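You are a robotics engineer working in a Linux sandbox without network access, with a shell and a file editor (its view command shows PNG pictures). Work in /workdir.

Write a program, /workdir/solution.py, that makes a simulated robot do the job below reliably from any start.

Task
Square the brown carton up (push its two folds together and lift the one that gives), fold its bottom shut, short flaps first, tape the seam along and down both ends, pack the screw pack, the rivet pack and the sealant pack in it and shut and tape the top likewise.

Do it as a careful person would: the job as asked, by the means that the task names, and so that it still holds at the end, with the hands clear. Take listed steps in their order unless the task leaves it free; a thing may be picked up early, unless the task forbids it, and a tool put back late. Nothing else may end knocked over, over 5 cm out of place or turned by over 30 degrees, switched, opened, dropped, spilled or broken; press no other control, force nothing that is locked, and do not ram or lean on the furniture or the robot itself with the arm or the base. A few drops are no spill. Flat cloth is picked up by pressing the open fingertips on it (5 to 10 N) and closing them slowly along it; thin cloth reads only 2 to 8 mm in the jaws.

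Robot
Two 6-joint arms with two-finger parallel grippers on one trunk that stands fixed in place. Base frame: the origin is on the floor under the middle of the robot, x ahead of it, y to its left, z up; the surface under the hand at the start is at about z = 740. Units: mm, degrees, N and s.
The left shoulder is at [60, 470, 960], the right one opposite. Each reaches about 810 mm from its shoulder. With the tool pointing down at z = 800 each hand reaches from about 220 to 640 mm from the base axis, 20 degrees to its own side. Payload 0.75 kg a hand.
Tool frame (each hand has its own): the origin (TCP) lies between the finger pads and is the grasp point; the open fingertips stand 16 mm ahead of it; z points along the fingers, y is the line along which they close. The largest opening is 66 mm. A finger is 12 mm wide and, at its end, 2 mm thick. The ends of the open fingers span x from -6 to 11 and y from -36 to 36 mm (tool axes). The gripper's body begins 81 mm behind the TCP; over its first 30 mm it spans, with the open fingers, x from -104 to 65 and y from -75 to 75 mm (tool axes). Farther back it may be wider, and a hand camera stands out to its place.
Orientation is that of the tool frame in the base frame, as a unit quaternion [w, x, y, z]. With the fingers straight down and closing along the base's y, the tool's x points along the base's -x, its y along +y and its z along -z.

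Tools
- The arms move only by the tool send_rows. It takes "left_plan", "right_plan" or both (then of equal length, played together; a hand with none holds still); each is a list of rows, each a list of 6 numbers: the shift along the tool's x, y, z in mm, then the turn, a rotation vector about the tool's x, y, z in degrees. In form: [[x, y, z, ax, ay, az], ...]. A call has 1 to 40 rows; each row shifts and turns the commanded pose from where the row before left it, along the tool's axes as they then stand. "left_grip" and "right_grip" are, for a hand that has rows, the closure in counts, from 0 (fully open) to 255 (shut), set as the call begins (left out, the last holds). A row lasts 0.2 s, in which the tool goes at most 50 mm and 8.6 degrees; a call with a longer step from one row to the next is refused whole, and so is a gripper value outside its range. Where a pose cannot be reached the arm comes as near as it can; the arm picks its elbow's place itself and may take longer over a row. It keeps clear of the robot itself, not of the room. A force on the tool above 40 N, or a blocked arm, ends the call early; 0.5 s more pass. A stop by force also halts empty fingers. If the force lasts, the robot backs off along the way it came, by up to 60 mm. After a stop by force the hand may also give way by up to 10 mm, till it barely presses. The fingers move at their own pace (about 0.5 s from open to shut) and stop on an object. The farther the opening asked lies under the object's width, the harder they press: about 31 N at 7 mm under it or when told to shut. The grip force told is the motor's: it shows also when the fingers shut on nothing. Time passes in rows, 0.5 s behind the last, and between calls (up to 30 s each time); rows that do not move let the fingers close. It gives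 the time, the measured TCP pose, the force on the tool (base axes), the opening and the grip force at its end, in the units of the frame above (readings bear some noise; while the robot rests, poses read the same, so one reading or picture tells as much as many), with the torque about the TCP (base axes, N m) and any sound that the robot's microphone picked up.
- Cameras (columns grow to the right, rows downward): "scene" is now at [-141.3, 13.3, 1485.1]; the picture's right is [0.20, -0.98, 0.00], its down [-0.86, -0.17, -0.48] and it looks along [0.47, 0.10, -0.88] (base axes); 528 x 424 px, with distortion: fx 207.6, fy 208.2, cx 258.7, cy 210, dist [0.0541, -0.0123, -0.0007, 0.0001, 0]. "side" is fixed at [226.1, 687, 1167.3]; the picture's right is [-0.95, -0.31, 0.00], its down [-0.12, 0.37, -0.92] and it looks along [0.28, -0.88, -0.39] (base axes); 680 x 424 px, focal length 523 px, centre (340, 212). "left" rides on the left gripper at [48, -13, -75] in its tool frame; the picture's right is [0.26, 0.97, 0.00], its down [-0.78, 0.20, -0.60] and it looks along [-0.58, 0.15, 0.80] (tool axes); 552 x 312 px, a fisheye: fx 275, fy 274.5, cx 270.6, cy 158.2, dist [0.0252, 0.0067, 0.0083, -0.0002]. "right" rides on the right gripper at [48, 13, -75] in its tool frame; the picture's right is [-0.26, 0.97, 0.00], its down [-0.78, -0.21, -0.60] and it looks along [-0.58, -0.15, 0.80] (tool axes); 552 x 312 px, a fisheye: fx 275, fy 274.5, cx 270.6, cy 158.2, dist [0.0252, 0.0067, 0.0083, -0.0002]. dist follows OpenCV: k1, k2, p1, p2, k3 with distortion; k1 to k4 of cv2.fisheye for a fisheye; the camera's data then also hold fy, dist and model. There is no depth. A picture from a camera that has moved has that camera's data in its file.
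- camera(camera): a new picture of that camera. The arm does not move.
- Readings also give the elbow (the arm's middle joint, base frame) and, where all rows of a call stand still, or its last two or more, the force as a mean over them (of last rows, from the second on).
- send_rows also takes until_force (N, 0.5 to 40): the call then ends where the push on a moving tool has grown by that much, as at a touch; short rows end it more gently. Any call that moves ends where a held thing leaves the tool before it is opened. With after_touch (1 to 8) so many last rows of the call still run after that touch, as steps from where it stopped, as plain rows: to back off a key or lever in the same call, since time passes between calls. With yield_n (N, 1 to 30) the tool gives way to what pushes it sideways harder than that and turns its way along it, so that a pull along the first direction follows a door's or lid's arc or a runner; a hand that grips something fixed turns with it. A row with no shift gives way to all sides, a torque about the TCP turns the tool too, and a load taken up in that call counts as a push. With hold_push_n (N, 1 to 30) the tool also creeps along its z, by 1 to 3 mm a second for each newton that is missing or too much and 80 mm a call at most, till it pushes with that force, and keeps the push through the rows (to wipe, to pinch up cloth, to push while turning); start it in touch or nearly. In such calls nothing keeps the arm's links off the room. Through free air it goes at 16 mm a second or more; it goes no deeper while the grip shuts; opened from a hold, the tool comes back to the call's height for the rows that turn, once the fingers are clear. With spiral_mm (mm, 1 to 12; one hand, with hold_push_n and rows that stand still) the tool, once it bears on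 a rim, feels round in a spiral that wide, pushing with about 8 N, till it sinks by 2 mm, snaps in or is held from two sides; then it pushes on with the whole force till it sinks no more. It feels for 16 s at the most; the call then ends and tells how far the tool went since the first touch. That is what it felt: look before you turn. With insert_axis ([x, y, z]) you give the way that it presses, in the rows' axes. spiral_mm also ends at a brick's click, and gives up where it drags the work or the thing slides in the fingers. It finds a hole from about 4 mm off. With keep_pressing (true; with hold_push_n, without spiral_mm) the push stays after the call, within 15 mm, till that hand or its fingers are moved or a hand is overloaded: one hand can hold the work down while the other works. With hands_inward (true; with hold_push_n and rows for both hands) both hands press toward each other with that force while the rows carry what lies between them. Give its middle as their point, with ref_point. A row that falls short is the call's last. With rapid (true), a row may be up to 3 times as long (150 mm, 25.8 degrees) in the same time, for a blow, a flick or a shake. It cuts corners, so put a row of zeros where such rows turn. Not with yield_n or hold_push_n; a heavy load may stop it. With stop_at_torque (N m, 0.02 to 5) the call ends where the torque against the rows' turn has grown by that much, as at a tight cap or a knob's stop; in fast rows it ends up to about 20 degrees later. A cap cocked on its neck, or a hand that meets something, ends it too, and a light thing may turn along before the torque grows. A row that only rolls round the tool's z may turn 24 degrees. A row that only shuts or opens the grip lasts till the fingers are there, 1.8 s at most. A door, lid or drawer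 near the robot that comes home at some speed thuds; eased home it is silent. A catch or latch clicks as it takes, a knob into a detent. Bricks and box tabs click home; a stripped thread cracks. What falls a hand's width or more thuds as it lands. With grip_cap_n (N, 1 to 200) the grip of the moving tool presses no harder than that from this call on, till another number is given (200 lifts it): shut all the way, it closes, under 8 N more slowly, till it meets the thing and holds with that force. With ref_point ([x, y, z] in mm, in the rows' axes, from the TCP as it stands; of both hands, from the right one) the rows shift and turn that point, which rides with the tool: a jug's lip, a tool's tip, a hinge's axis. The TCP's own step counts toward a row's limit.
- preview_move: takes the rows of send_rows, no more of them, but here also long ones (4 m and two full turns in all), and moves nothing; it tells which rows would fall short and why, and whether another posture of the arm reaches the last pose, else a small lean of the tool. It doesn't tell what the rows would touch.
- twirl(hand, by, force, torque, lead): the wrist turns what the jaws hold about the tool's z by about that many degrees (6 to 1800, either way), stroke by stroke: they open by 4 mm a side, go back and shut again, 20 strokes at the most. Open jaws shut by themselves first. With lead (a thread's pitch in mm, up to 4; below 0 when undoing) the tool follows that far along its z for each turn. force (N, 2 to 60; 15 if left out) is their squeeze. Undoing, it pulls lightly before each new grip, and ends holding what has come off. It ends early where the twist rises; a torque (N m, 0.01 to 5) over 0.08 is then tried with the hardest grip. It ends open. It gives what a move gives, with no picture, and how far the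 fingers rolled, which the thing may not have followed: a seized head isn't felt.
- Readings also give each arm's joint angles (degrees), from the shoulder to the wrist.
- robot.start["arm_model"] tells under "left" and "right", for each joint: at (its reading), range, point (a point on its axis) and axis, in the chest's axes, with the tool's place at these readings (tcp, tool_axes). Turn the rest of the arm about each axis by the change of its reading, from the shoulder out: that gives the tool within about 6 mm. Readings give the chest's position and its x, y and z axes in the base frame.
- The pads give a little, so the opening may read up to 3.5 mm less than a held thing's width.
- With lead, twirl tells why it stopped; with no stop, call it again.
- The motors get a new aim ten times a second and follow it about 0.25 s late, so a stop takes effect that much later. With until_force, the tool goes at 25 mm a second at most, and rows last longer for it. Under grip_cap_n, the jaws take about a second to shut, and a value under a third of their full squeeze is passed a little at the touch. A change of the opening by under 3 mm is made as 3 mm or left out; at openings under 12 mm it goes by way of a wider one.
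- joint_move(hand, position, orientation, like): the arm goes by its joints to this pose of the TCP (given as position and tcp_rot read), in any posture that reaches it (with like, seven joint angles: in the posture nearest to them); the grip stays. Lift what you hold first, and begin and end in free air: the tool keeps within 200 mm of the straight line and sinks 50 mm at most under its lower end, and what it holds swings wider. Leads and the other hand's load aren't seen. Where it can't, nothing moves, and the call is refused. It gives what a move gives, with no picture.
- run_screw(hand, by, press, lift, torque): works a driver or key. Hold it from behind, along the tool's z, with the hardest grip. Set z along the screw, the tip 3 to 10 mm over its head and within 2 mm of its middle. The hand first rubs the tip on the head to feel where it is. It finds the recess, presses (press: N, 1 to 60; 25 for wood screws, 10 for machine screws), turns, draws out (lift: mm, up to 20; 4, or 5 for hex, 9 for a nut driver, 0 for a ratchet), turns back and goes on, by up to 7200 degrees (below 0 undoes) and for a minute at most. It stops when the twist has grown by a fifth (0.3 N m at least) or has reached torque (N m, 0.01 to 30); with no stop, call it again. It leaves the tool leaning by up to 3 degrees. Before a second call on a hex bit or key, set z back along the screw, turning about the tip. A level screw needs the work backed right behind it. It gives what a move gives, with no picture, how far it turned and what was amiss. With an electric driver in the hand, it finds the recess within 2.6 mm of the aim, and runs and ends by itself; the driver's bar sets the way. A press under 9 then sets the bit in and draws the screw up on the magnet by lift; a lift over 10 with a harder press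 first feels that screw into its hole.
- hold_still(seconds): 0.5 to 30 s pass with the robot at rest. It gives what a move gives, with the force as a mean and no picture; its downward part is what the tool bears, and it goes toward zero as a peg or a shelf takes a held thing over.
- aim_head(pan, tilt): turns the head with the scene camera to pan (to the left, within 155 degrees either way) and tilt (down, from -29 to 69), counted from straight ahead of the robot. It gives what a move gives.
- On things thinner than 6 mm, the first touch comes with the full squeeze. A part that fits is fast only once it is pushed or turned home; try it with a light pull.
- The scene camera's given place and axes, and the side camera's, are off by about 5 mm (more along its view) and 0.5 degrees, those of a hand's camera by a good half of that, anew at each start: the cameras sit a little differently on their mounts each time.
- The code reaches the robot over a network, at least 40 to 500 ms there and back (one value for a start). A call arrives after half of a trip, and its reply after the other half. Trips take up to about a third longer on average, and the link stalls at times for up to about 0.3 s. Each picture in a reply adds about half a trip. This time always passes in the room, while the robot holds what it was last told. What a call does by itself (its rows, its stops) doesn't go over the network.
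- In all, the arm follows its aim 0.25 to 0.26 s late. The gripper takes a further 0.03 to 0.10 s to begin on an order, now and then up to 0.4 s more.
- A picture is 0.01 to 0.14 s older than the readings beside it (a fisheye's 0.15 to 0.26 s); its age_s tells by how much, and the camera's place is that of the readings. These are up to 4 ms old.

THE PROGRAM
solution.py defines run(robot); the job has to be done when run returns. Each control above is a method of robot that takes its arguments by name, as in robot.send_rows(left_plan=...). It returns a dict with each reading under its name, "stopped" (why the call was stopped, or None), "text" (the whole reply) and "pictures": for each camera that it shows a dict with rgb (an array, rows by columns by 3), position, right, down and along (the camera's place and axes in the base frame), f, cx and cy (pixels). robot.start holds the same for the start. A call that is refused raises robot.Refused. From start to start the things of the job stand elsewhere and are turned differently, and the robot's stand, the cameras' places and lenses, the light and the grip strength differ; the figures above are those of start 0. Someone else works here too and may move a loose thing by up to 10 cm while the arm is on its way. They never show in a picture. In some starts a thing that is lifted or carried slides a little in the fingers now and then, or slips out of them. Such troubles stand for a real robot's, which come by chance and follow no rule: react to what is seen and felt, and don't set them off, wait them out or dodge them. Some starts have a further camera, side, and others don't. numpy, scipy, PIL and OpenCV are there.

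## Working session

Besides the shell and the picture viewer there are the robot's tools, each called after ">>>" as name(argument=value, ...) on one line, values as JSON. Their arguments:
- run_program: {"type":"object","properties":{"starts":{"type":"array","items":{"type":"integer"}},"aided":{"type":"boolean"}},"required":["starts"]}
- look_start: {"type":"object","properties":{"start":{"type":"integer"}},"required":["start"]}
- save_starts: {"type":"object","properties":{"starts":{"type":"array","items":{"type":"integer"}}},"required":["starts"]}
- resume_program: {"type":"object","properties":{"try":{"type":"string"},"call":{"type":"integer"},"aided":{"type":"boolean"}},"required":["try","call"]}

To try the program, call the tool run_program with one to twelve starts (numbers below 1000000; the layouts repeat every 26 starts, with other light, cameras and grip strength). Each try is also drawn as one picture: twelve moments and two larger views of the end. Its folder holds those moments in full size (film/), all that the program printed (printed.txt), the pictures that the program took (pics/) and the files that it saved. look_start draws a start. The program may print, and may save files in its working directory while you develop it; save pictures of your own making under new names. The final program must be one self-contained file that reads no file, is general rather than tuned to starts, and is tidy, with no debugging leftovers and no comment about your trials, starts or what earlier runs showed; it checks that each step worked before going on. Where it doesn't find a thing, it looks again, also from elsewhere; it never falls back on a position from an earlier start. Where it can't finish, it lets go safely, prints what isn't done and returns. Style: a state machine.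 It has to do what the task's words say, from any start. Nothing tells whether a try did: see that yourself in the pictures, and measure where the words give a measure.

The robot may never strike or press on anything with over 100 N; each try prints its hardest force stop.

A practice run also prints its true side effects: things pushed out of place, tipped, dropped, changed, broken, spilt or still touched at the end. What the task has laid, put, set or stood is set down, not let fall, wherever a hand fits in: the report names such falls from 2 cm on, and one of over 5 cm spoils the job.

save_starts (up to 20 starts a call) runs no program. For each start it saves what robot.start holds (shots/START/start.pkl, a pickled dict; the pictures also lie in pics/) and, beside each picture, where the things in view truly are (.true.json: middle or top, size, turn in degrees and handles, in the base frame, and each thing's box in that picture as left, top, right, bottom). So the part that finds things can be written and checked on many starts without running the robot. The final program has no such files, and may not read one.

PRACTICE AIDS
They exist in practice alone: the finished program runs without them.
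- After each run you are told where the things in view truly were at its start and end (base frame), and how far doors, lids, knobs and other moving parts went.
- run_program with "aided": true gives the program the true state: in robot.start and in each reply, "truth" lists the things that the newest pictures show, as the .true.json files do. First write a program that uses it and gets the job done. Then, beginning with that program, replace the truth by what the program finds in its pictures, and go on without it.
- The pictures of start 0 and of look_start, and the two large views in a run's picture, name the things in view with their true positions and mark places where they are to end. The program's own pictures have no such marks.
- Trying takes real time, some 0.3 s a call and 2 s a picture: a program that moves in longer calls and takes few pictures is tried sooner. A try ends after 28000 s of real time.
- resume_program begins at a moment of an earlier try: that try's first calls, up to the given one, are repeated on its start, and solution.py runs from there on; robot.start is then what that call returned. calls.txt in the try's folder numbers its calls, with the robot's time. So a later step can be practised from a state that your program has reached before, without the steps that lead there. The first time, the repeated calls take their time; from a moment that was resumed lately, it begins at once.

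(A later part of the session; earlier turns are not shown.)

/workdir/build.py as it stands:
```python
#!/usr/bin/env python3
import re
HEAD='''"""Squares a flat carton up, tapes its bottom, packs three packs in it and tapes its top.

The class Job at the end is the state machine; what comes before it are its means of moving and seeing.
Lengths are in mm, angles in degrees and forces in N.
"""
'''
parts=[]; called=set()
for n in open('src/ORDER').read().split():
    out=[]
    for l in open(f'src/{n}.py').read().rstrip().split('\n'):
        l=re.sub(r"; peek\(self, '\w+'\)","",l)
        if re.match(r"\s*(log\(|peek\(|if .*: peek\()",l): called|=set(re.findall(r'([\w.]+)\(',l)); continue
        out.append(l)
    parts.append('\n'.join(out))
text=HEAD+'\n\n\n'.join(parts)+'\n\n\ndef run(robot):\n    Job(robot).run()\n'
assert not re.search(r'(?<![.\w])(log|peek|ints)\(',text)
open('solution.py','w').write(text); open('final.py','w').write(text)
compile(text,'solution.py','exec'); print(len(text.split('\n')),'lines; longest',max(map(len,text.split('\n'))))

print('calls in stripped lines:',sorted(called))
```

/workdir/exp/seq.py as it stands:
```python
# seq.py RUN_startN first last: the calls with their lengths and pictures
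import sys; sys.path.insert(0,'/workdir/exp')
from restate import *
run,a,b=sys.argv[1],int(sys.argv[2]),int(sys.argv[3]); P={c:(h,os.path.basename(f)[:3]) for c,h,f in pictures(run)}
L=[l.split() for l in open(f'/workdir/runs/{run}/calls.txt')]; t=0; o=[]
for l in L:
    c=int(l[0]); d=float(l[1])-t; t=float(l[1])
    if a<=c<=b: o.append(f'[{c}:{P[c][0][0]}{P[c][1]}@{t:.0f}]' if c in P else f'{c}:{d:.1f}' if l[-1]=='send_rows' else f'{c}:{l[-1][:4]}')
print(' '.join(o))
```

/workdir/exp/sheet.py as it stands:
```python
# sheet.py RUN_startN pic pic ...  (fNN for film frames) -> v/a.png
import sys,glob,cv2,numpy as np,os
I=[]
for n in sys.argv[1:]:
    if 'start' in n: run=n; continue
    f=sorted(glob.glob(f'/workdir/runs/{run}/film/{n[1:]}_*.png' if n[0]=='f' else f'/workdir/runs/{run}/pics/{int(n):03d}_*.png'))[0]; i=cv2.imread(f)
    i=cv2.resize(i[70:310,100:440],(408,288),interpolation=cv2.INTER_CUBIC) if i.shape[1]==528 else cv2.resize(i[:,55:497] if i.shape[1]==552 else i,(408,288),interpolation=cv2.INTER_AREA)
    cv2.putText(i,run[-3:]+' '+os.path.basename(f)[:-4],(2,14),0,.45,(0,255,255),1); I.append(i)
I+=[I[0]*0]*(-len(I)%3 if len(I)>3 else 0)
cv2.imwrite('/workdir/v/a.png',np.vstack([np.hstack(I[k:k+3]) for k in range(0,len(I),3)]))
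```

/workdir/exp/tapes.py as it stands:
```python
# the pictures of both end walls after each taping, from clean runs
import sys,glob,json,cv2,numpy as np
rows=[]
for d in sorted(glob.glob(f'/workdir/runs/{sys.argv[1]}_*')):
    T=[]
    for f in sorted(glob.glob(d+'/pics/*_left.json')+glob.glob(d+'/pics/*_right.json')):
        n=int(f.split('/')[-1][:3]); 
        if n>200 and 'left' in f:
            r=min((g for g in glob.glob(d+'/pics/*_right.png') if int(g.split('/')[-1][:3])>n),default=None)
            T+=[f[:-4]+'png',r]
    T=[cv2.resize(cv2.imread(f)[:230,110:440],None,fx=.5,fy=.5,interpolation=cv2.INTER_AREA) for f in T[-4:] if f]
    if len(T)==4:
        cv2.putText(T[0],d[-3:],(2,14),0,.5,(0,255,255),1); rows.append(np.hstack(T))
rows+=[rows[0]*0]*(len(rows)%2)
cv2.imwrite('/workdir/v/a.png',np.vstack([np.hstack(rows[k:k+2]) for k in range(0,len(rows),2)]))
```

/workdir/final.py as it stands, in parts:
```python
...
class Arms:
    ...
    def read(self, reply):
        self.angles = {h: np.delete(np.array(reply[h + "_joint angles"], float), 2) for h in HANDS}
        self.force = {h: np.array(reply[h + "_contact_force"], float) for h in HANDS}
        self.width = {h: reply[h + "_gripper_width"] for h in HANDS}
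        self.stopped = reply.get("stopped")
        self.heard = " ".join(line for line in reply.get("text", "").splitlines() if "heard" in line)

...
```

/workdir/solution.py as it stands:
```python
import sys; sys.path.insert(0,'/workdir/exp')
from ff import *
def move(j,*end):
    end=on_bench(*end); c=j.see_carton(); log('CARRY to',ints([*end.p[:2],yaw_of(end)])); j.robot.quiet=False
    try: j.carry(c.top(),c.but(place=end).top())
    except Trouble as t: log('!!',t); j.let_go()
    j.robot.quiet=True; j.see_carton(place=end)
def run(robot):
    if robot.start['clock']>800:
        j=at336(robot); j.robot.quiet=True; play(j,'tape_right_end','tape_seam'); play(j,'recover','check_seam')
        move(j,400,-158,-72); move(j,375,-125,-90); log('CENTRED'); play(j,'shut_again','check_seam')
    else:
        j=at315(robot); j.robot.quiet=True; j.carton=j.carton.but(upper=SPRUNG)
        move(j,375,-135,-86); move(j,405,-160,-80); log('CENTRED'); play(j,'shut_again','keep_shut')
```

View /workdir/runs/153_start315/film.png

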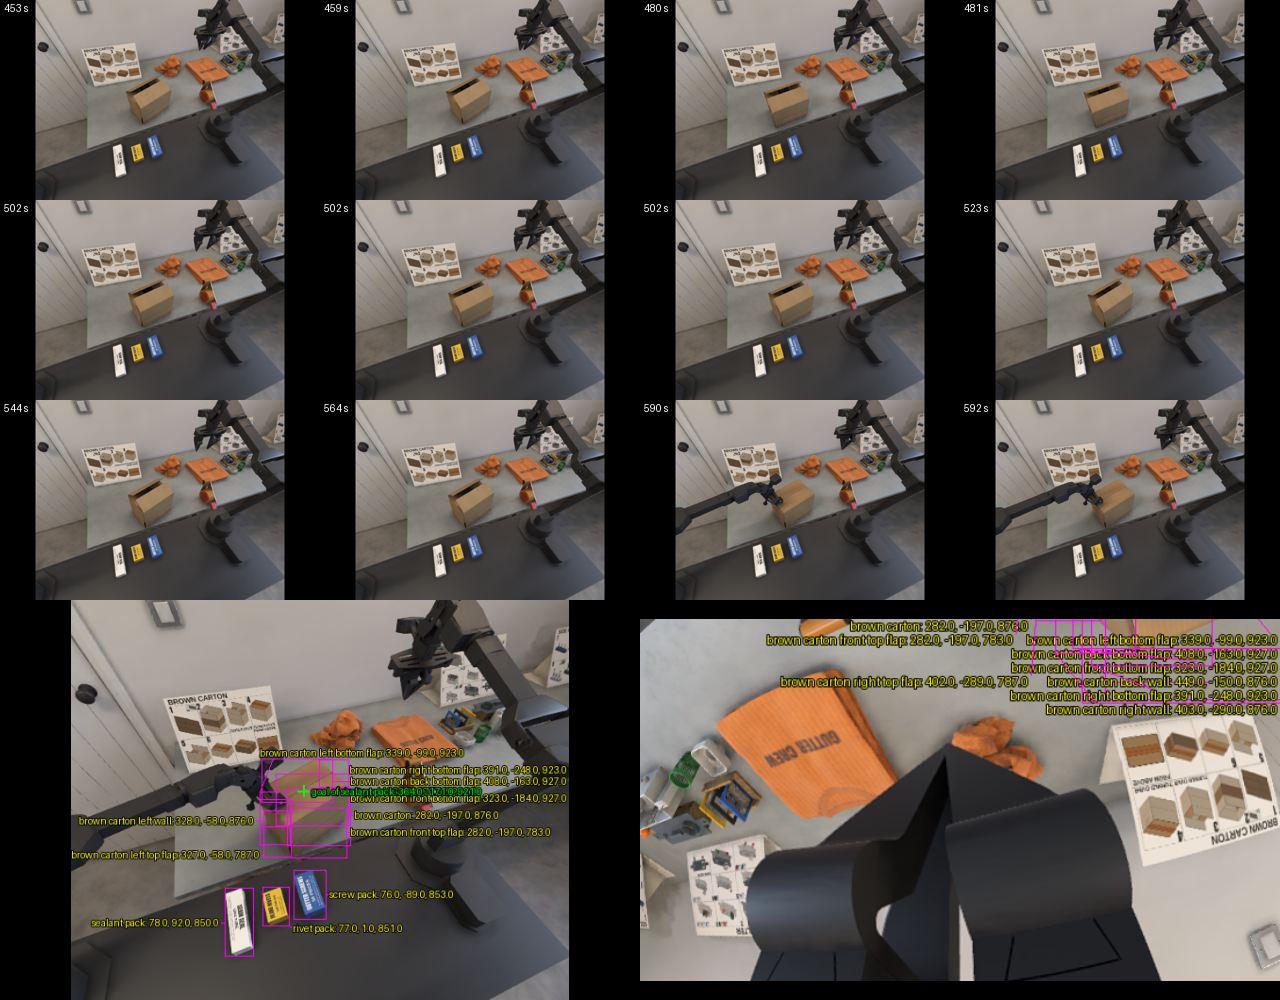

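```bash
cd /workdir && ./build.py && cp final.py final_154.py && rm -rf src_bak23 && cp -r src src_bak23 && cmp solution.py final_154.py && diff final_148.py final_154.py; python3 -c "
import ast,runpy;ast.parse(open('solution.py').read());print('run' in runpy.run_path('solution.py'))"; grep -n "log(\|peek(\|open(\|truth\|/workdir" solution.py
```

```text
1878 lines; longest 169
calls in stripped lines: ['.mean', '.sum', 'arms.at', 'colours.values', 'covered', 'gain', 'getattr', 'inside', 'int', 'ints', 'log', 'map', 'peek', 'roll_of', 'roller_height', 'room', 'self.twist', 'str', 'support', 'yaw_of']
1587c1587
<         """Both hands lift the carton by its end walls and set it down elsewhere."""
---
>         """Both hands move the carton by its end walls. They lift it so little that fingers that slip stay under its rim."""
1590a1591
>         low, high = (0, 14) if self.carton.lower else (-12, 18)
1592,1593c1593,1595
<         hold(6, 7, begin, (10, 0), (0, 0), (0, 0, 12), (0, 30, 12))
<         hold(6, 2, end, (0, 30, 12), (0, 0, 12), (0, 0), (15, 0))
---
>         hold(6, 7, begin, (10, low), (0, low), (0, low, 12))
>         hold(4, 7, begin, (0, high, 12))
>         hold(6, 2, end, (0, high, 12), (0, low, 12), (0, low), (15, low))
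1676a1679,1683
>     def rolling(self, twist, x, z, lean, *push):
>         """The tool's pose for a place of the roller. Where the arm is too short for it, the gun's handle leans less."""
>         poses = [rolling(self.carton.top(), self.seat, twist, x, z, lean - less, *push) for less in range(0, 17, 2)]
>         return next((pose for pose in poses if self.arms.solve("right", pose, LEVEL, margin=2.5) is not None), poses[0])
> 
1678c1685
<         self.arms.go(step, 4, right=[rolling(self.carton.top(), self.seat, twist, *stage) for stage in stages])
---
>         self.arms.go(step, 4, right=[self.rolling(twist, *stage) for stage in stages])
1729c1736
<             arms.steer("right", rolling(top, self.seat, twist, shift - AT_WALL, -14 - rolled, 70, (3, 0)))
---
>             arms.steer("right", self.rolling(twist, shift - AT_WALL, -14 - rolled, 70, (3, 0)))
True
373:    tints = (rgb / rgb.mean(2, keepdims=True))[(np.ptp(np.log(rgb), axis=2) < 0.22) & (rgb.mean(2) > 40)]
389:        logs = np.log(self.smooth)
```

>>> run_program(starts=[344,345,346,347,348,349,350,351,352,353])

```text
start 344: the program ran to its end; ended at 960 s after 447 calls; force stops 0; side effects: none; picture: runs/154_start344/film.png
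truly, at the start (base frame, mm): brown carton middle [565.0, -321.0, 742.0], turned -89.0 degrees; screw pack middle [325.0, -59.0, 760.0], turned -176.0 degrees; brown carton inside top [520.0, -322.0, 829.0], turned -89.0 degrees; rivet pack middle [403.0, 58.0, 758.0], turned -75.0 degrees; sealant pack middle [571.0, -24.0, 757.0], turned 172.0 degrees; brown carton front bottom flap middle [471.0, -323.0, 742.0], turned to 0.1 degrees (shut 90.0, open 0.0); brown carton left bottom flap middle [474.0, -288.0, 749.0], turned to 0.0 degrees (shut 90.0, open 0.0); brown carton back bottom flap middle [474.0, -493.0, 752.0], turned to 0.0 degrees (shut 90.0, open 0.0); brown carton left wall middle [564.0, -286.0, 749.0], turned to 2.0 degrees (shut 90.0, open 0.0); brown carton right bottom flap middle [479.0, -528.0, 745.0], turned to -0.0 degrees (shut 90.0, open 0.0); brown carton back wall middle [568.0, -491.0, 752.0], turned to 178.0 degrees (shut 90.0, open 0.0); brown carton left top flap middle [654.0, -284.0, 749.0], turned to 0.0 degrees (shut 90.0, open 0.0); brown carton front top flap middle [659.0, -319.0, 742.0], turned to 0.0 degrees (shut 90.0, open 0.0); brown carton back top flap middle [662.0, -489.0, 752.0], turned to -0.0 degrees (shut 90.0, open 0.0); red tape gun middle [470.0, -688.0, 769.0], turned -5.0 degrees
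truly, at the end (base frame, mm): brown carton middle [478.0, -138.0, 792.0], turned -78.0 degrees; screw pack middle [423.0, -97.0, 767.0], turned 19.0 degrees; brown carton inside top [394.0, -157.0, 748.0], turned -78.0 degrees; rivet pack middle [438.0, -209.0, 765.0], turned -166.0 degrees; sealant pack middle [360.0, -163.0, 764.0], turned -167.0 degrees; brown carton right top flap middle [410.0, -237.0, 839.0], turned to 90.0 degrees (shut 90.0, open 0.0); brown carton right wall middle [420.0, -279.0, 792.0], turned to 87.8 degrees (shut 90.0, open 0.0); brown carton back top flap middle [352.0, -173.0, 843.0], turned to 90.2 degrees (shut 90.0, open 0.0)
truly, parts that move: brown carton front bottom flap turns from 90 (shut) to 0 (open) degrees: 0.1 at the start, -0.9 to 90.3 on the way, 90 at the end; brown carton left bottom flap turns from 90 (shut) to 0 (open) degrees: 0 at the start, 0 to 105.5 on the way, 89.7 at the end; brown carton back bottom flap turns from 90 (shut) to 0 (open) degrees: 0 at the start, -7.6 to 90.3 on the way, 90 at the end; brown carton left wall turns from 90 (shut) to 0 (open) degrees: 2 at the start, 2 to 90.6 on the way, 87.8 at the end; brown carton right bottom flap turns from 90 (shut) to 0 (open) degrees: -0 at the start, -0 to 108.1 on the way, 89.7 at the end; brown carton back wall turns from 90 (shut) to 0 (open) degrees: 178 at the start, 89.4 to 178 on the way, 92.2 at the end; brown carton left top flap turns from 90 (shut) to 0 (open) degrees: 0 at the start, -0.1 to 110.5 on the way, 90 at the end; brown carton front top flap turns from 90 (shut) to 0 (open) degrees: 0 at the start, -0.9 to 90.3 on the way, 90.3 at the end

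start 345: the program ran to its end; ended at 1174 s after 517 calls; force stops 0; side effects: none; picture: runs/154_start345/film.png
truly, at the start (base frame, mm): brown carton middle [438.0, -224.0, 742.0], turned -87.0 degrees; screw pack middle [332.0, -5.0, 760.0], turned -50.0 degrees; brown carton inside top [393.0, -226.0, 828.0], turned -87.0 degrees; rivet pack middle [457.0, 118.0, 758.0], turned -74.0 degrees; sealant pack middle [535.0, 8.0, 757.0], turned -88.0 degrees; brown carton left bottom flap middle [346.0, -193.0, 749.0], turned to 0.0 degrees (shut 90.0, open 0.0); brown carton left wall middle [436.0, -189.0, 749.0], turned to 2.0 degrees (shut 90.0, open 0.0); brown carton back bottom flap middle [352.0, -398.0, 752.0], turned to 0.0 degrees (shut 90.0, open 0.0); brown carton back wall middle [446.0, -393.0, 752.0], turned to 178.0 degrees (shut 90.0, open 0.0); brown carton front bottom flap middle [344.0, -228.0, 742.0], turned to 0.0 degrees (shut 90.0, open 0.0); brown carton right bottom flap middle [358.0, -433.0, 745.0], turned to -0.0 degrees (shut 90.0, open 0.0); brown carton left top flap middle [526.0, -184.0, 749.0], turned to 0.0 degrees (shut 90.0, open 0.0); brown carton back top flap middle [540.0, -389.0, 752.0], turned to 0.0 degrees (shut 90.0, open 0.0); brown carton front top flap middle [531.0, -219.0, 742.0], turned to 0.0 degrees (shut 90.0, open 0.0); red tape gun middle [505.0, -610.0, 769.0], turned -8.0 degrees
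truly, at the end (base frame, mm): brown carton middle [492.0, -136.0, 792.0], turned -75.0 degrees; screw pack middle [440.0, -95.0, 767.0], turned 18.0 degrees; brown carton inside top [409.0, -158.0, 748.0], turned -75.0 degrees; rivet pack middle [458.0, -207.0, 765.0], turned -165.0 degrees; sealant pack middle [381.0, -170.0, 764.0], turned 14.0 degrees; brown carton right top flap middle [428.0, -238.0, 839.0], turned to 90.0 degrees (shut 90.0, open 0.0); brown carton right wall middle [440.0, -279.0, 792.0], turned to 87.7 degrees (shut 90.0, open 0.0); brown carton back top flap middle [368.0, -175.0, 843.0], turned to 90.2 degrees (shut 90.0, open 0.0)
truly, parts that move: brown carton left bottom flap turns from 90 (shut) to 0 (open) degrees: 0 at the start, 0 to 99.4 on the way, 89.7 at the end; brown carton left wall turns from 90 (shut) to 0 (open) degrees: 2 at the start, 2 to 90.9 on the way, 87.7 at the end; brown carton back bottom flap turns from 90 (shut) to 0 (open) degrees: 0 at the start, -7.7 to 90.3 on the way, 90 at the end; brown carton back wall turns from 90 (shut) to 0 (open) degrees: 178 at the start, 89.1 to 178 on the way, 92.3 at the end; brown carton front bottom flap turns from 90 (shut) to 0 (open) degrees: 0 at the start, -1 to 90.3 on the way, 90 at the end; brown carton right bottom flap turns from 90 (shut) to 0 (open) degrees: -0 at the start, -0.6 to 97 on the way, 89.7 at the end; brown carton left top flap turns from 90 (shut) to 0 (open) degrees: 0 at the start, -0.1 to 103.9 on the way, 90 at the end; brown carton back top flap turns from 90 (shut) to 0 (open) degrees: 0 at the start, -2.4 to 90.3 on the way, 90.2 at the end
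seat_gun: an arm was stopped on its way

start 346: the program ran to its end; ended at 948 s after 440 calls; force stops 0; side effects: none; picture: runs/154_start346/film.png
truly, at the start (base frame, mm): brown carton middle [357.0, -176.0, 742.0], turned -82.0 degrees; screw pack middle [309.0, 74.0, 760.0], turned 51.0 degrees; brown carton inside top [313.0, -182.0, 828.0], turned -82.0 degrees; rivet pack middle [396.0, 177.0, 758.0], turned -101.0 degrees; sealant pack middle [517.0, 76.0, 757.0], turned 70.0 degrees; brown carton back wall middle [381.0, -344.0, 752.0], turned to 178.0 degrees (shut 90.0, open 0.0); brown carton back top flap middle [474.0, -331.0, 752.0], turned to 0.0 degrees (shut 90.0, open 0.0); brown carton back bottom flap middle [288.0, -358.0, 752.0], turned to 0.0 degrees (shut 90.0, open 0.0); brown carton front top flap middle [450.0, -163.0, 742.0], turned to 0.0 degrees (shut 90.0, open 0.0); brown carton left wall middle [352.0, -141.0, 749.0], turned to 2.0 degrees (shut 90.0, open 0.0); brown carton front bottom flap middle [264.0, -189.0, 742.0], turned to 0.0 degrees (shut 90.0, open 0.0); brown carton left top flap middle [441.0, -128.0, 749.0], turned to 0.0 degrees (shut 90.0, open 0.0); brown carton left bottom flap middle [263.0, -154.0, 749.0], turned to 0.0 degrees (shut 90.0, open 0.0); red tape gun middle [409.0, -575.0, 769.0], turned -1.0 degrees
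truly, at the end (base frame, mm): brown carton middle [486.0, -139.0, 792.0], turned -78.0 degrees; screw pack middle [428.0, -98.0, 767.0], turned -165.0 degrees; brown carton inside top [402.0, -158.0, 748.0], turned -78.0 degrees; rivet pack middle [447.0, -214.0, 765.0], turned -166.0 degrees; sealant pack middle [367.0, -156.0, 764.0], turned -169.0 degrees; brown carton right top flap middle [418.0, -238.0, 839.0], turned to 90.0 degrees (shut 90.0, open 0.0); red tape gun middle [408.0, -577.0, 769.0], turned -2.0 degrees; brown carton right wall middle [428.0, -280.0, 792.0], turned to 87.9 degrees (shut 90.0, open 0.0); brown carton back top flap middle [360.0, -173.0, 843.0], turned to 90.2 degrees (shut 90.0, open 0.0)
truly, parts that move: brown carton back wall turns from 90 (shut) to 0 (open) degrees: 178 at the start, 89.3 to 178 on the way, 92.1 at the end; brown carton back top flap turns from 90 (shut) to 0 (open) degrees: 0 at the start, -1.6 to 90.3 on the way, 90.2 at the end; brown carton back bottom flap turns from 90 (shut) to 0 (open) degrees: 0 at the start, -8.6 to 90.3 on the way, 90 at the end; brown carton front top flap turns from 90 (shut) to 0 (open) degrees: 0 at the start, -0.7 to 90.3 on the way, 90.3 at the end; brown carton left wall turns from 90 (shut) to 0 (open) degrees: 2 at the start, 2 to 90.7 on the way, 87.9 at the end; brown carton front bottom flap turns from 90 (shut) to 0 (open) degrees: 0 at the start, -0.4 to 90.3 on the way, 90 at the end; brown carton left top flap turns from 90 (shut) to 0 (open) degrees: 0 at the start, -0.3 to 113 on the way, 90 at the end; brown carton left bottom flap turns from 90 (shut) to 0 (open) degrees: 0 at the start, 0 to 113.5 on the way, 89.7 at the end

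start 347: the program ran to its end; ended at 904 s after 425 calls; force stops 0; side effects: none; picture: runs/154_start347/film.png
truly, at the start (base frame, mm): brown carton middle [413.0, -271.0, 742.0], turned -85.0 degrees; screw pack middle [304.0, -30.0, 760.0], turned 162.0 degrees; brown carton inside top [369.0, -275.0, 828.0], turned -85.0 degrees; rivet pack middle [426.0, 76.0, 758.0], turned -80.0 degrees; sealant pack middle [516.0, -46.0, 757.0], turned -14.0 degrees; brown carton back bottom flap middle [334.0, -448.0, 752.0], turned to 0.0 degrees (shut 90.0, open 0.0); brown carton left wall middle [410.0, -236.0, 749.0], turned to 2.0 degrees (shut 90.0, open 0.0); brown carton back wall middle [427.0, -441.0, 752.0], turned to 178.0 degrees (shut 90.0, open 0.0); brown carton left bottom flap middle [321.0, -244.0, 749.0], turned to 0.0 degrees (shut 90.0, open 0.0); brown carton right bottom flap middle [340.0, -483.0, 745.0], turned to -0.0 degrees (shut 90.0, open 0.0); brown carton right wall middle [430.0, -476.0, 745.0], turned to 2.0 degrees (shut 90.0, open 0.0); brown carton left top flap middle [500.0, -229.0, 749.0], turned to 0.0 degrees (shut 90.0, open 0.0); brown carton front bottom flap middle [320.0, -279.0, 742.0], turned to 0.0 degrees (shut 90.0, open 0.0); brown carton back top flap middle [521.0, -433.0, 752.0], turned to 0.0 degrees (shut 90.0, open 0.0); brown carton right top flap middle [520.0, -468.0, 745.0], turned to -0.0 degrees (shut 90.0, open 0.0); brown carton front top flap middle [507.0, -264.0, 742.0], turned to 0.0 degrees (shut 90.0, open 0.0)
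truly, at the end (base frame, mm): brown carton middle [482.0, -143.0, 792.0], turned -78.0 degrees; screw pack middle [427.0, -98.0, 767.0], turned -162.0 degrees; brown carton inside top [397.0, -161.0, 748.0], turned -78.0 degrees; rivet pack middle [443.0, -208.0, 765.0], turned -168.0 degrees; sealant pack middle [365.0, -167.0, 764.0], turned 12.0 degrees; brown carton right top flap middle [414.0, -240.0, 839.0], turned to 90.0 degrees (shut 90.0, open 0.0); brown carton right wall middle [424.0, -282.0, 792.0], turned to 88.6 degrees (shut 90.0, open 0.0); brown carton back top flap middle [356.0, -175.0, 843.0], turned to 90.2 degrees (shut 90.0, open 0.0)
truly, parts that move: brown carton back bottom flap turns from 90 (shut) to 0 (open) degrees: 0 at the start, -9 to 90.3 on the way, 90 at the end; brown carton left wall turns from 90 (shut) to 0 (open) degrees: 2 at the start, 2 to 90.4 on the way, 88.6 at the end; brown carton back wall turns from 90 (shut) to 0 (open) degrees: 178 at the start, 89.6 to 178 on the way, 91.4 at the end; brown carton left bottom flap turns from 90 (shut) to 0 (open) degrees: 0 at the start, 0 to 111 on the way, 89.7 at the end; brown carton right bottom flap turns from 90 (shut) to 0 (open) degrees: -0 at the start, -0 to 105.6 on the way, 89.7 at the end; brown carton right wall turns from 90 (shut) to 0 (open) degrees: 2 at the start, 2 to 90.4 on the way, 88.6 at the end; brown carton left top flap turns from 90 (shut) to 0 (open) degrees: 0 at the start, -0.2 to 108.3 on the way, 90 at the end; brown carton front bottom flap turns from 90 (shut) to 0 (open) degrees: 0 at the start, -0.6 to 90.3 on the way, 90 at the end

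start 348: the program ran to its end; ended at 991 s after 441 calls; force stops 0; side effects: none; picture: runs/154_start348/film.png
truly, at the start (base frame, mm): screw pack middle [309.0, 0.0, 760.0], turned -179.0 degrees; brown carton inside top [430.0, -209.0, 828.0], turned -119.0 degrees; rivet pack middle [390.0, 85.0, 758.0], turned -95.0 degrees; sealant pack middle [537.0, 41.0, 757.0], turned -8.0 degrees; brown carton back bottom flap middle [305.0, -334.0, 752.0], turned to 0.0 degrees (shut 90.0, open 0.0); brown carton back wall middle [387.0, -379.0, 752.0], turned to 178.0 degrees (shut 90.0, open 0.0); brown carton front bottom flap middle [386.0, -185.0, 742.0], turned to 0.0 degrees (shut 90.0, open 0.0); brown carton left bottom flap middle [407.0, -156.0, 749.0], turned to 0.0 degrees (shut 90.0, open 0.0); brown carton back top flap middle [469.0, -425.0, 752.0], turned to 0.0 degrees (shut 90.0, open 0.0); brown carton left wall middle [486.0, -200.0, 749.0], turned to 2.0 degrees (shut 90.0, open 0.0); brown carton front top flap middle [551.0, -276.0, 742.0], turned to 0.0 degrees (shut 90.0, open 0.0); brown carton left top flap middle [564.0, -243.0, 749.0], turned to 0.0 degrees (shut 90.0, open 0.0); red tape gun middle [370.0, -634.0, 769.0], turned 5.0 degrees
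truly, at the end (base frame, mm): brown carton middle [494.0, -141.0, 792.0], turned -76.0 degrees; screw pack middle [439.0, -105.0, 767.0], turned 17.0 degrees; brown carton inside top [409.0, -162.0, 748.0], turned -76.0 degrees; rivet pack middle [459.0, -215.0, 765.0], turned -165.0 degrees; sealant pack middle [380.0, -175.0, 764.0], turned 15.0 degrees; brown carton right top flap middle [427.0, -241.0, 839.0], turned to 90.0 degrees (shut 90.0, open 0.0); brown carton right wall middle [439.0, -283.0, 792.0], turned to 87.7 degrees (shut 90.0, open 0.0); red tape gun middle [368.0, -637.0, 769.0], turned 4.0 degrees; brown carton back top flap middle [369.0, -178.0, 843.0], turned to 90.2 degrees (shut 90.0, open 0.0)
truly, parts that move: brown carton back bottom flap turns from 90 (shut) to 0 (open) degrees: 0 at the start, -8.8 to 90.3 on the way, 90 at the end; brown carton back wall turns from 90 (shut) to 0 (open) degrees: 178 at the start, 89.5 to 178 on the way, 92.3 at the end; brown carton front bottom flap turns from 90 (shut) to 0 (open) degrees: 0 at the start, -1.2 to 90.3 on the way, 90 at the end; brown carton left bottom flap turns from 90 (shut) to 0 (open) degrees: 0 at the start, 0 to 109.6 on the way, 89.7 at the end; brown carton back top flap turns from 90 (shut) to 0 (open) degrees: 0 at the start, -1.4 to 90.3 on the way, 90.2 at the end; brown carton left wall turns from 90 (shut) to 0 (open) degrees: 2 at the start, 2 to 90.5 on the way, 87.7 at the end; brown carton front top flap turns from 90 (shut) to 0 (open) degrees: 0 at the start, -0.1 to 90.3 on the way, 90.3 at the end; brown carton left top flap turns from 90 (shut) to 0 (open) degrees: 0 at the start, -0.1 to 108.7 on the way, 90 at the end

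start 349: the program ran to its end; ended at 975 s after 423 calls; force stops 0; side effects: none; picture: runs/154_start349/film.png
truly, at the start (base frame, mm): brown carton middle [416.0, -130.0, 742.0], turned -64.0 degrees; screw pack middle [409.0, 117.0, 760.0], turned 150.0 degrees; brown carton inside top [376.0, -150.0, 828.0], turned -64.0 degrees; rivet pack middle [458.0, 238.0, 758.0], turned -92.0 degrees; sealant pack middle [581.0, 157.0, 757.0], turned -44.0 degrees; brown carton left bottom flap middle [320.0, -138.0, 749.0], turned to 0.0 degrees (shut 90.0, open 0.0); brown carton front bottom flap middle [332.0, -171.0, 742.0], turned to 0.0 degrees (shut 90.0, open 0.0); brown carton left wall middle [401.0, -99.0, 749.0], turned to 2.0 degrees (shut 90.0, open 0.0); brown carton back bottom flap middle [406.0, -324.0, 752.0], turned to 0.0 degrees (shut 90.0, open 0.0); brown carton back wall middle [491.0, -283.0, 752.0], turned to 178.0 degrees (shut 90.0, open 0.0); brown carton left top flap middle [482.0, -59.0, 749.0], turned to 0.0 degrees (shut 90.0, open 0.0); brown carton front top flap middle [501.0, -89.0, 742.0], turned to 0.0 degrees (shut 90.0, open 0.0); brown carton right bottom flap middle [425.0, -354.0, 745.0], turned to -0.0 degrees (shut 90.0, open 0.0); brown carton right wall middle [506.0, -315.0, 745.0], turned to 2.0 degrees (shut 90.0, open 0.0); brown carton back top flap middle [575.0, -242.0, 752.0], turned to 0.0 degrees (shut 90.0, open 0.0); brown carton right top flap middle [587.0, -275.0, 745.0], turned to -0.0 degrees (shut 90.0, open 0.0)
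truly, at the end (base frame, mm): brown carton middle [478.0, -134.0, 792.0], turned -76.0 degrees; screw pack middle [422.0, -93.0, 767.0], turned -161.0 degrees; brown carton inside top [394.0, -155.0, 748.0], turned -76.0 degrees; rivet pack middle [444.0, -204.0, 765.0], turned -165.0 degrees; sealant pack middle [367.0, -169.0, 764.0], turned 15.0 degrees; brown carton right top flap middle [412.0, -235.0, 839.0], turned to 90.0 degrees (shut 90.0, open 0.0); red tape gun middle [436.0, -532.0, 769.0], turned 4.0 degrees; brown carton right wall middle [424.0, -276.0, 792.0], turned to 87.8 degrees (shut 90.0, open 0.0)
truly, parts that move: brown carton left bottom flap turns from 90 (shut) to 0 (open) degrees: 0 at the start, 0 to 104.6 on the way, 89.7 at the end; brown carton front bottom flap turns from 90 (shut) to 0 (open) degrees: 0 at the start, -1.1 to 90.3 on the way, 90 at the end; brown carton left wall turns from 90 (shut) to 0 (open) degrees: 2 at the start, 2 to 90.7 on the way, 87.8 at the end; brown carton back bottom flap turns from 90 (shut) to 0 (open) degrees: 0 at the start, -8.6 to 90.3 on the way, 90 at the end; brown carton back wall turns from 90 (shut) to 0 (open) degrees: 178 at the start, 89.3 to 178 on the way, 92.2 at the end; brown carton left top flap turns from 90 (shut) to 0 (open) degrees: 0 at the start, -0.3 to 107.5 on the way, 90 at the end; brown carton front top flap turns from 90 (shut) to 0 (open) degrees: 0 at the start, -1.7 to 90.3 on the way, 90.3 at the end; brown carton right bottom flap turns from 90 (shut) to 0 (open) degrees: -0 at the start, -0.3 to 106.8 on the way, 89.7 at the end

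start 350: the program ran to its end; ended at 1087 s after 496 calls; force stops 0; side effects: none; picture: runs/154_start350/film.png
truly, at the start (base frame, mm): brown carton middle [381.0, -161.0, 742.0], turned -107.0 degrees; screw pack middle [345.0, 113.0, 760.0], turned -9.0 degrees; brown carton inside top [339.0, -147.0, 828.0], turned -107.0 degrees; rivet pack middle [338.0, 214.0, 758.0], turned -89.0 degrees; sealant pack middle [489.0, 155.0, 757.0], turned -37.0 degrees; brown carton left bottom flap middle [306.0, -101.0, 749.0], turned to 0.0 degrees (shut 90.0, open 0.0); brown carton front bottom flap middle [292.0, -133.0, 742.0], turned to 0.0 degrees (shut 90.0, open 0.0); brown carton left wall middle [392.0, -127.0, 749.0], turned to 2.0 degrees (shut 90.0, open 0.0); brown carton left top flap middle [478.0, -153.0, 749.0], turned to 0.0 degrees (shut 90.0, open 0.0); brown carton back bottom flap middle [242.0, -295.0, 752.0], turned to 0.0 degrees (shut 90.0, open 0.0); brown carton front top flap middle [471.0, -188.0, 742.0], turned to 0.0 degrees (shut 90.0, open 0.0); brown carton back wall middle [332.0, -323.0, 752.0], turned to 178.0 degrees (shut 90.0, open 0.0); brown carton back top flap middle [421.0, -350.0, 752.0], turned to 0.0 degrees (shut 90.0, open 0.0)
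truly, at the end (base frame, mm): brown carton middle [484.0, -131.0, 792.0], turned -77.0 degrees; screw pack middle [419.0, -95.0, 767.0], turned 18.0 degrees; brown carton inside top [400.0, -151.0, 748.0], turned -77.0 degrees; rivet pack middle [444.0, -205.0, 765.0], turned -166.0 degrees; sealant pack middle [364.0, -156.0, 764.0], turned 11.0 degrees; brown carton right top flap middle [417.0, -231.0, 839.0], turned to 90.0 degrees (shut 90.0, open 0.0); red tape gun middle [425.0, -556.0, 769.0], turned 3.0 degrees; brown carton right wall middle [428.0, -273.0, 792.0], turned to 87.8 degrees (shut 90.0, open 0.0)
truly, parts that move: brown carton left bottom flap turns from 90 (shut) to 0 (open) degrees: 0 at the start, 0 to 103 on the way, 89.7 at the end; brown carton front bottom flap turns from 90 (shut) to 0 (open) degrees: 0 at the start, -1.5 to 90.3 on the way, 90 at the end; brown carton left wall turns from 90 (shut) to 0 (open) degrees: 2 at the start, 2 to 90.4 on the way, 87.8 at the end; brown carton left top flap turns from 90 (shut) to 0 (open) degrees: 0 at the start, -0.3 to 100.8 on the way, 90 at the end; brown carton back bottom flap turns from 90 (shut) to 0 (open) degrees: 0 at the start, -8.9 to 90.3 on the way, 90 at the end; brown carton front top flap turns from 90 (shut) to 0 (open) degrees: 0 at the start, -1.7 to 90.3 on the way, 90.3 at the end; brown carton back wall turns from 90 (shut) to 0 (open) degrees: 178 at the start, 89.6 to 178 on the way, 92.2 at the end; brown carton back top flap turns from 90 (shut) to 0 (open) degrees: 0 at the start, -1.2 to 90.3 on the way, 90.2 at the end
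fetch_gun: the tape gun has not come along
set_upright: an arm was stopped on its way

start 351: the program ran to its end; ended at 1123 s after 513 calls; force stops 0; side effects: none; picture: runs/154_start351/film.png
truly, at the start (base frame, mm): brown carton middle [387.0, -268.0, 742.0], turned -107.0 degrees; screw pack middle [306.0, -41.0, 760.0], turned -10.0 degrees; brown carton inside top [345.0, -254.0, 828.0], turned -107.0 degrees; rivet pack middle [342.0, 84.0, 758.0], turned -78.0 degrees; sealant pack middle [436.0, -50.0, 757.0], turned -83.0 degrees; brown carton back wall middle [337.0, -430.0, 752.0], turned to 178.0 degrees (shut 90.0, open 0.0); brown carton back bottom flap middle [247.0, -402.0, 752.0], turned to 0.0 degrees (shut 90.0, open 0.0); brown carton back top flap middle [426.0, -458.0, 752.0], turned to 0.0 degrees (shut 90.0, open 0.0); brown carton right bottom flap middle [240.0, -436.0, 745.0], turned to -0.0 degrees (shut 90.0, open 0.0); brown carton left bottom flap middle [312.0, -207.0, 749.0], turned to 0.0 degrees (shut 90.0, open 0.0); brown carton front bottom flap middle [298.0, -240.0, 742.0], turned to 0.0 degrees (shut 90.0, open 0.0); brown carton left wall middle [398.0, -234.0, 749.0], turned to 2.0 degrees (shut 90.0, open 0.0); brown carton front top flap middle [477.0, -296.0, 742.0], turned to 0.0 degrees (shut 90.0, open 0.0); brown carton left top flap middle [484.0, -261.0, 749.0], turned to 0.0 degrees (shut 90.0, open 0.0); red tape gun middle [434.0, -649.0, 769.0], turned -3.0 degrees; carton leaflet middle [713.0, -215.0, 873.0], turned -89.0 degrees
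truly, at the end (base frame, mm): brown carton middle [481.0, -140.0, 792.0], turned -76.0 degrees; screw pack middle [422.0, -106.0, 767.0], turned 13.0 degrees; brown carton inside top [397.0, -161.0, 748.0], turned -76.0 degrees; rivet pack middle [447.0, -214.0, 765.0], turned -166.0 degrees; sealant pack middle [366.0, -166.0, 764.0], turned 13.0 degrees; brown carton right top flap middle [416.0, -238.0, 839.0], turned to 90.0 degrees (shut 90.0, open 0.0); brown carton right wall middle [427.0, -280.0, 792.0], turned to 89.6 degrees (shut 90.0, open 0.0); brown carton back top flap middle [355.0, -173.0, 843.0], turned to 90.2 degrees (shut 90.0, open 0.0)
truly, parts that move: brown carton back wall turns from 90 (shut) to 0 (open) degrees: 178 at the start, 89.5 to 178 on the way, 90.4 at the end; brown carton back bottom flap turns from 90 (shut) to 0 (open) degrees: 0 at the start, -8.1 to 90.3 on the way, 90 at the end; brown carton back top flap turns from 90 (shut) to 0 (open) degrees: 0 at the start, -2.2 to 90.3 on the way, 90.2 at the end; brown carton right bottom flap turns from 90 (shut) to 0 (open) degrees: -0 at the start, -0.5 to 111.4 on the way, 89.7 at the end; brown carton left bottom flap turns from 90 (shut) to 0 (open) degrees: 0 at the start, 0 to 101.4 on the way, 89.7 at the end; brown carton front bottom flap turns from 90 (shut) to 0 (open) degrees: 0 at the start, -0.8 to 90.3 on the way, 90 at the end; brown carton left wall turns from 90 (shut) to 0 (open) degrees: 2 at the start, 2 to 90.5 on the way, 89.6 at the end; brown carton front top flap turns from 90 (shut) to 0 (open) degrees: 0 at the start, -0.5 to 90.3 on the way, 90.3 at the end

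start 352: the program ran to its end; ended at 1071 s after 452 calls; force stops 0; side effects: none; picture: runs/154_start352/film.png
truly, at the start (base frame, mm): brown carton middle [397.0, -245.0, 742.0], turned -20.0 degrees; screw pack middle [359.0, -44.0, 760.0], turned -115.0 degrees; brown carton inside top [382.0, -287.0, 828.0], turned -20.0 degrees; rivet pack middle [349.0, 72.0, 758.0], turned -84.0 degrees; sealant pack middle [522.0, -12.0, 757.0], turned 46.0 degrees; brown carton left top flap middle [395.0, -148.0, 749.0], turned to 0.0 degrees (shut 90.0, open 0.0); brown carton front top flap middle [429.0, -157.0, 742.0], turned to 0.0 degrees (shut 90.0, open 0.0); brown carton left wall middle [364.0, -233.0, 749.0], turned to 2.0 degrees (shut 90.0, open 0.0); brown carton back bottom flap middle [525.0, -391.0, 752.0], turned to 0.0 degrees (shut 90.0, open 0.0); brown carton front bottom flap middle [365.0, -333.0, 742.0], turned to 0.0 degrees (shut 90.0, open 0.0); brown carton left bottom flap middle [334.0, -318.0, 749.0], turned to 0.0 degrees (shut 90.0, open 0.0); brown carton right bottom flap middle [559.0, -400.0, 745.0], turned to -0.0 degrees (shut 90.0, open 0.0); brown carton back wall middle [557.0, -303.0, 752.0], turned to 178.0 degrees (shut 90.0, open 0.0); red tape gun middle [426.0, -662.0, 769.0], turned 4.0 degrees; brown carton back top flap middle [589.0, -215.0, 752.0], turned to 0.0 degrees (shut 90.0, open 0.0)
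truly, at the end (base frame, mm): brown carton middle [484.0, -135.0, 792.0], turned -76.0 degrees; screw pack middle [430.0, -100.0, 767.0], turned 18.0 degrees; brown carton inside top [399.0, -156.0, 748.0], turned -76.0 degrees; rivet pack middle [450.0, -206.0, 765.0], turned -165.0 degrees; sealant pack middle [371.0, -171.0, 764.0], turned -166.0 degrees; brown carton right top flap middle [417.0, -236.0, 839.0], turned to 90.0 degrees (shut 90.0, open 0.0); brown carton right wall middle [429.0, -278.0, 792.0], turned to 87.7 degrees (shut 90.0, open 0.0)
truly, parts that move: brown carton left top flap turns from 90 (shut) to 0 (open) degrees: 0 at the start, -0.1 to 108.4 on the way, 90 at the end; brown carton front top flap turns from 90 (shut) to 0 (open) degrees: 0 at the start, -0.9 to 90.3 on the way, 90.3 at the end; brown carton left wall turns from 90 (shut) to 0 (open) degrees: 2 at the start, 2 to 90.1 on the way, 87.7 at the end; brown carton back bottom flap turns from 90 (shut) to 0 (open) degrees: 0 at the start, -7.1 to 90.3 on the way, 90 at the end; brown carton front bottom flap turns from 90 (shut) to 0 (open) degrees: 0 at the start, -1.2 to 90.3 on the way, 90 at the end; brown carton left bottom flap turns from 90 (shut) to 0 (open) degrees: 0 at the start, 0 to 109.7 on the way, 89.7 at the end; brown carton right bottom flap turns from 90 (shut) to 0 (open) degrees: -0 at the start, -0.4 to 98.7 on the way, 89.7 at the end; brown carton back wall turns from 90 (shut) to 0 (open) degrees: 178 at the start, 89.9 to 178 on the way, 92.3 at the end

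start 353: the program ran to its end; ended at 1194 s after 511 calls; force stops 0; side effects: none; picture: runs/154_start353/film.png
truly, at the start (base frame, mm): brown carton middle [453.0, -125.0, 742.0], turned -67.0 degrees; screw pack middle [315.0, 122.0, 760.0], turned -13.0 degrees; brown carton inside top [412.0, -142.0, 828.0], turned -67.0 degrees; rivet pack middle [477.0, 241.0, 758.0], turned -86.0 degrees; sealant pack middle [491.0, 161.0, 757.0], turned -95.0 degrees; brown carton left bottom flap middle [356.0, -127.0, 749.0], turned to 0.0 degrees (shut 90.0, open 0.0); brown carton front bottom flap middle [366.0, -161.0, 742.0], turned to 0.0 degrees (shut 90.0, open 0.0); brown carton left wall middle [439.0, -92.0, 749.0], turned to 2.0 degrees (shut 90.0, open 0.0); brown carton back bottom flap middle [431.0, -318.0, 752.0], turned to 0.0 degrees (shut 90.0, open 0.0); brown carton back wall middle [518.0, -282.0, 752.0], turned to 178.0 degrees (shut 90.0, open 0.0); brown carton left top flap middle [522.0, -58.0, 749.0], turned to 0.0 degrees (shut 90.0, open 0.0); brown carton front top flap middle [539.0, -89.0, 742.0], turned to 0.0 degrees (shut 90.0, open 0.0); brown carton back top flap middle [605.0, -245.0, 752.0], turned to 0.0 degrees (shut 90.0, open 0.0); red tape gun middle [499.0, -526.0, 769.0], turned -9.0 degrees
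truly, at the end (base frame, mm): brown carton middle [489.0, -135.0, 792.0], turned -77.0 degrees; screw pack middle [436.0, -95.0, 767.0], turned 15.0 degrees; rivet pack middle [452.0, -205.0, 765.0], turned -167.0 degrees; sealant pack middle [373.0, -159.0, 764.0], turned 13.0 degrees; brown carton right top flap middle [422.0, -234.0, 839.0], turned to 90.0 degrees (shut 90.0, open 0.0); brown carton right wall middle [433.0, -276.0, 792.0], turned to 87.8 degrees (shut 90.0, open 0.0); red tape gun middle [494.0, -534.0, 769.0], turned -16.0 degrees
truly, parts that move: brown carton left bottom flap turns from 90 (shut) to 0 (open) degrees: 0 at the start, 0 to 107.1 on the way, 89.7 at the end; brown carton front bottom flap turns from 90 (shut) to 0 (open) degrees: 0 at the start, -0.9 to 90.3 on the way, 90 at the end; brown carton left wall turns from 90 (shut) to 0 (open) degrees: 2 at the start, 2 to 90.8 on the way, 87.8 at the end; brown carton back bottom flap turns from 90 (shut) to 0 (open) degrees: 0 at the start, -6.6 to 90.3 on the way, 90 at the end; brown carton back wall turns from 90 (shut) to 0 (open) degrees: 178 at the start, 89.2 to 178 on the way, 92.2 at the end; brown carton left top flap turns from 90 (shut) to 0 (open) degrees: 0 at the start, -0.1 to 105 on the way, 90 at the end; brown carton front top flap turns from 90 (shut) to 0 (open) degrees: 0 at the start, -0.5 to 90.3 on the way, 90.3 at the end; brown carton back top flap turns from 90 (shut) to 0 (open) degrees: 0 at the start, -2.1 to 90.3 on the way, 90.2 at the end
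```

```bash
cd /workdir && cmp solution.py final_154.py && cmp solution.py runs/154_start353/solution.py && echo same; python3 exp/tapes.py 154; cp v/a.png v/tapes154.png; for s in 345 350 351 353; do echo "$s: $(python3 exp/seq.py 154_start$s 150 520 | grep -o '\[[0-9]*:[slr][0-9]*' | sed 's/.*://' | tr '\n' ' ')"; done
```

```text
same
345: s184 s194 s197 s216 s217 r223 r226 r234 r239 r277 s283 s284 l287 r293 s295 s301 s307 s309 s310 s311 s312 r316 r319 s325 s332 r335 s337 s338 s339 r343 r346 s352 s359 r362 s364 s365 r369 r372 s379 s386 r389 s391 s396 s397 s414 s415 r419 r422 r428 s441 s446 s447 r451 r454 r462 s467 s469 s470 s471 s478 s486 s487 r491 r494 r501 r506 r544 s549 s550 l553 r557 s559 
350: s181 s188 s193 s203 s206 s224 s225 r229 r232 s247 s248 r252 r255 r264 s269 s271 s272 s273 s281 s282 r286 r289 r295 r301 r329 s335 s336 l339 r343 s345 s351 s367 s368 s369 r372 s374 s375 s376 s377 r381 r384 s390 s397 r400 s402 s403 s404 r408 r411 s417 s424 r427 s429 s430 r434 r437 s443 s450 r453 s455 s460 s461 s477 s478 r482 r485 r491 r496 r523 s529 s530 l533 r537 s539 
351: s188 s195 s200 s210 s213 s231 s232 r236 r239 r246 r251 r283 s289 s290 l293 r297 s299 s305 s311 s313 s314 s315 s316 r320 r323 s329 s336 r339 s341 s342 s343 r347 r350 s356 s363 r366 s368 s369 r373 r376 s383 s390 r393 s395 s400 s401 s418 s419 r423 r426 r433 r438 r468 s473 s474 l477 r481 s483 s491 s492 r496 r499 r506 r511 r541 s547 s548 l551 r555 s557 
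353: s182 s187 s197 s200 s219 s220 r226 r229 r236 r241 r270 s276 s277 l280 r286 s288 s295 s303 s304 r308 r311 r317 r323 r354 s359 s360 l363 r367 s369 s375 s381 s383 s384 s385 s386 r390 r393 s399 s406 r409 s411 s412 s413 r417 r420 s427 s434 r437 s439 s440 r444 r447 s454 s461 r464 s466 s471 s472 s489 s490 r496 r499 r505 r510 r537 s543 s544 l547 r553 s555 
```

View /workdir/v/tapes154.png

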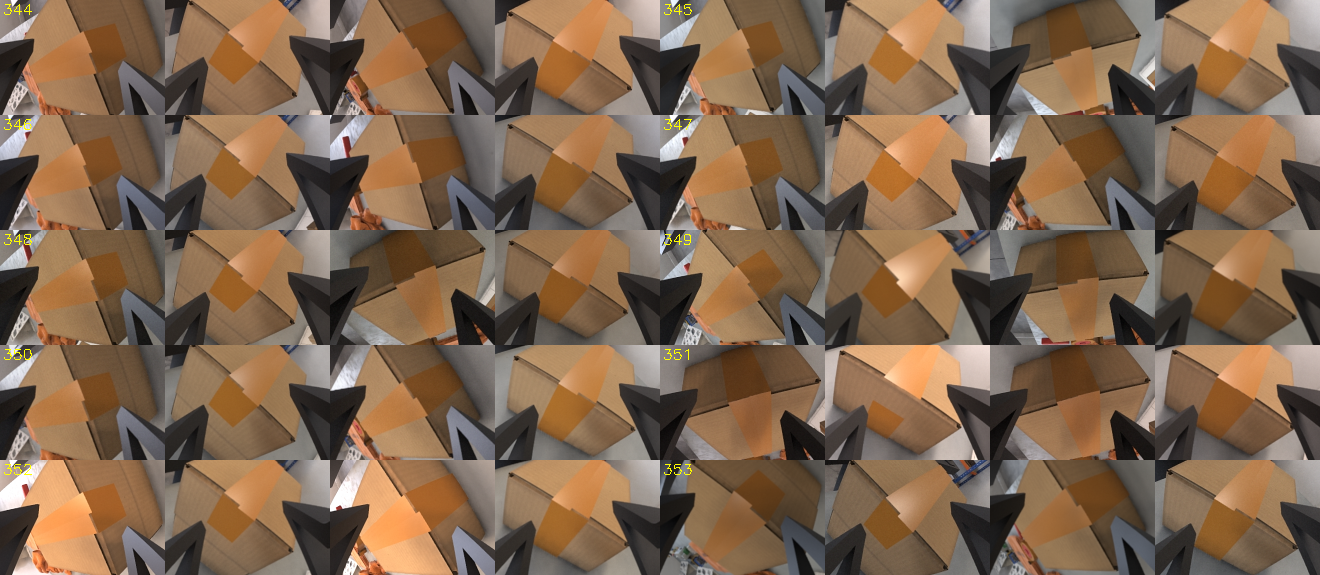

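```bash
cd /workdir && python3 exp/sheet.py 154_start351 293 297 557 154_start353 280 286 367 154_start350 225 247 367 154_start345 428 441 559; python3 exp/seq.py 154_start350 196 222; python3 exp/seq.py 154_start345 380 398; cat runs/154_start35[013]/printed.txt runs/154_start345/printed.txt
```

```text
196:1.5 197:hold [198:r232@412] 199:1.2 200:1.2 201:2.1 202:3.2 203:1.1 204:2.6 205:3.8 206:1.5 207:1.4 208:2.7 209:5.9 210:1.5 211:1.4 [212:s247@442] [213:s248@443] 214:6.7 215:2.2 216:hold [217:r252@453] 218:1.4 219:hold [220:r255@456] 221:1.2 222:1.3
[380:r419@856] 381:1.6 382:hold [383:r422@859] 384:1.4 385:1.3 386:2.2 387:3.7 388:hold [389:r428@869] 390:7.0 391:2.0 392:1.1 393:2.5 394:2.0 395:1.5 396:1.6 397:3.8 398:3.7
fetch_gun: the tape gun has not come along
set_upright: an arm was stopped on its way
seat_gun: an arm was stopped on its way
```

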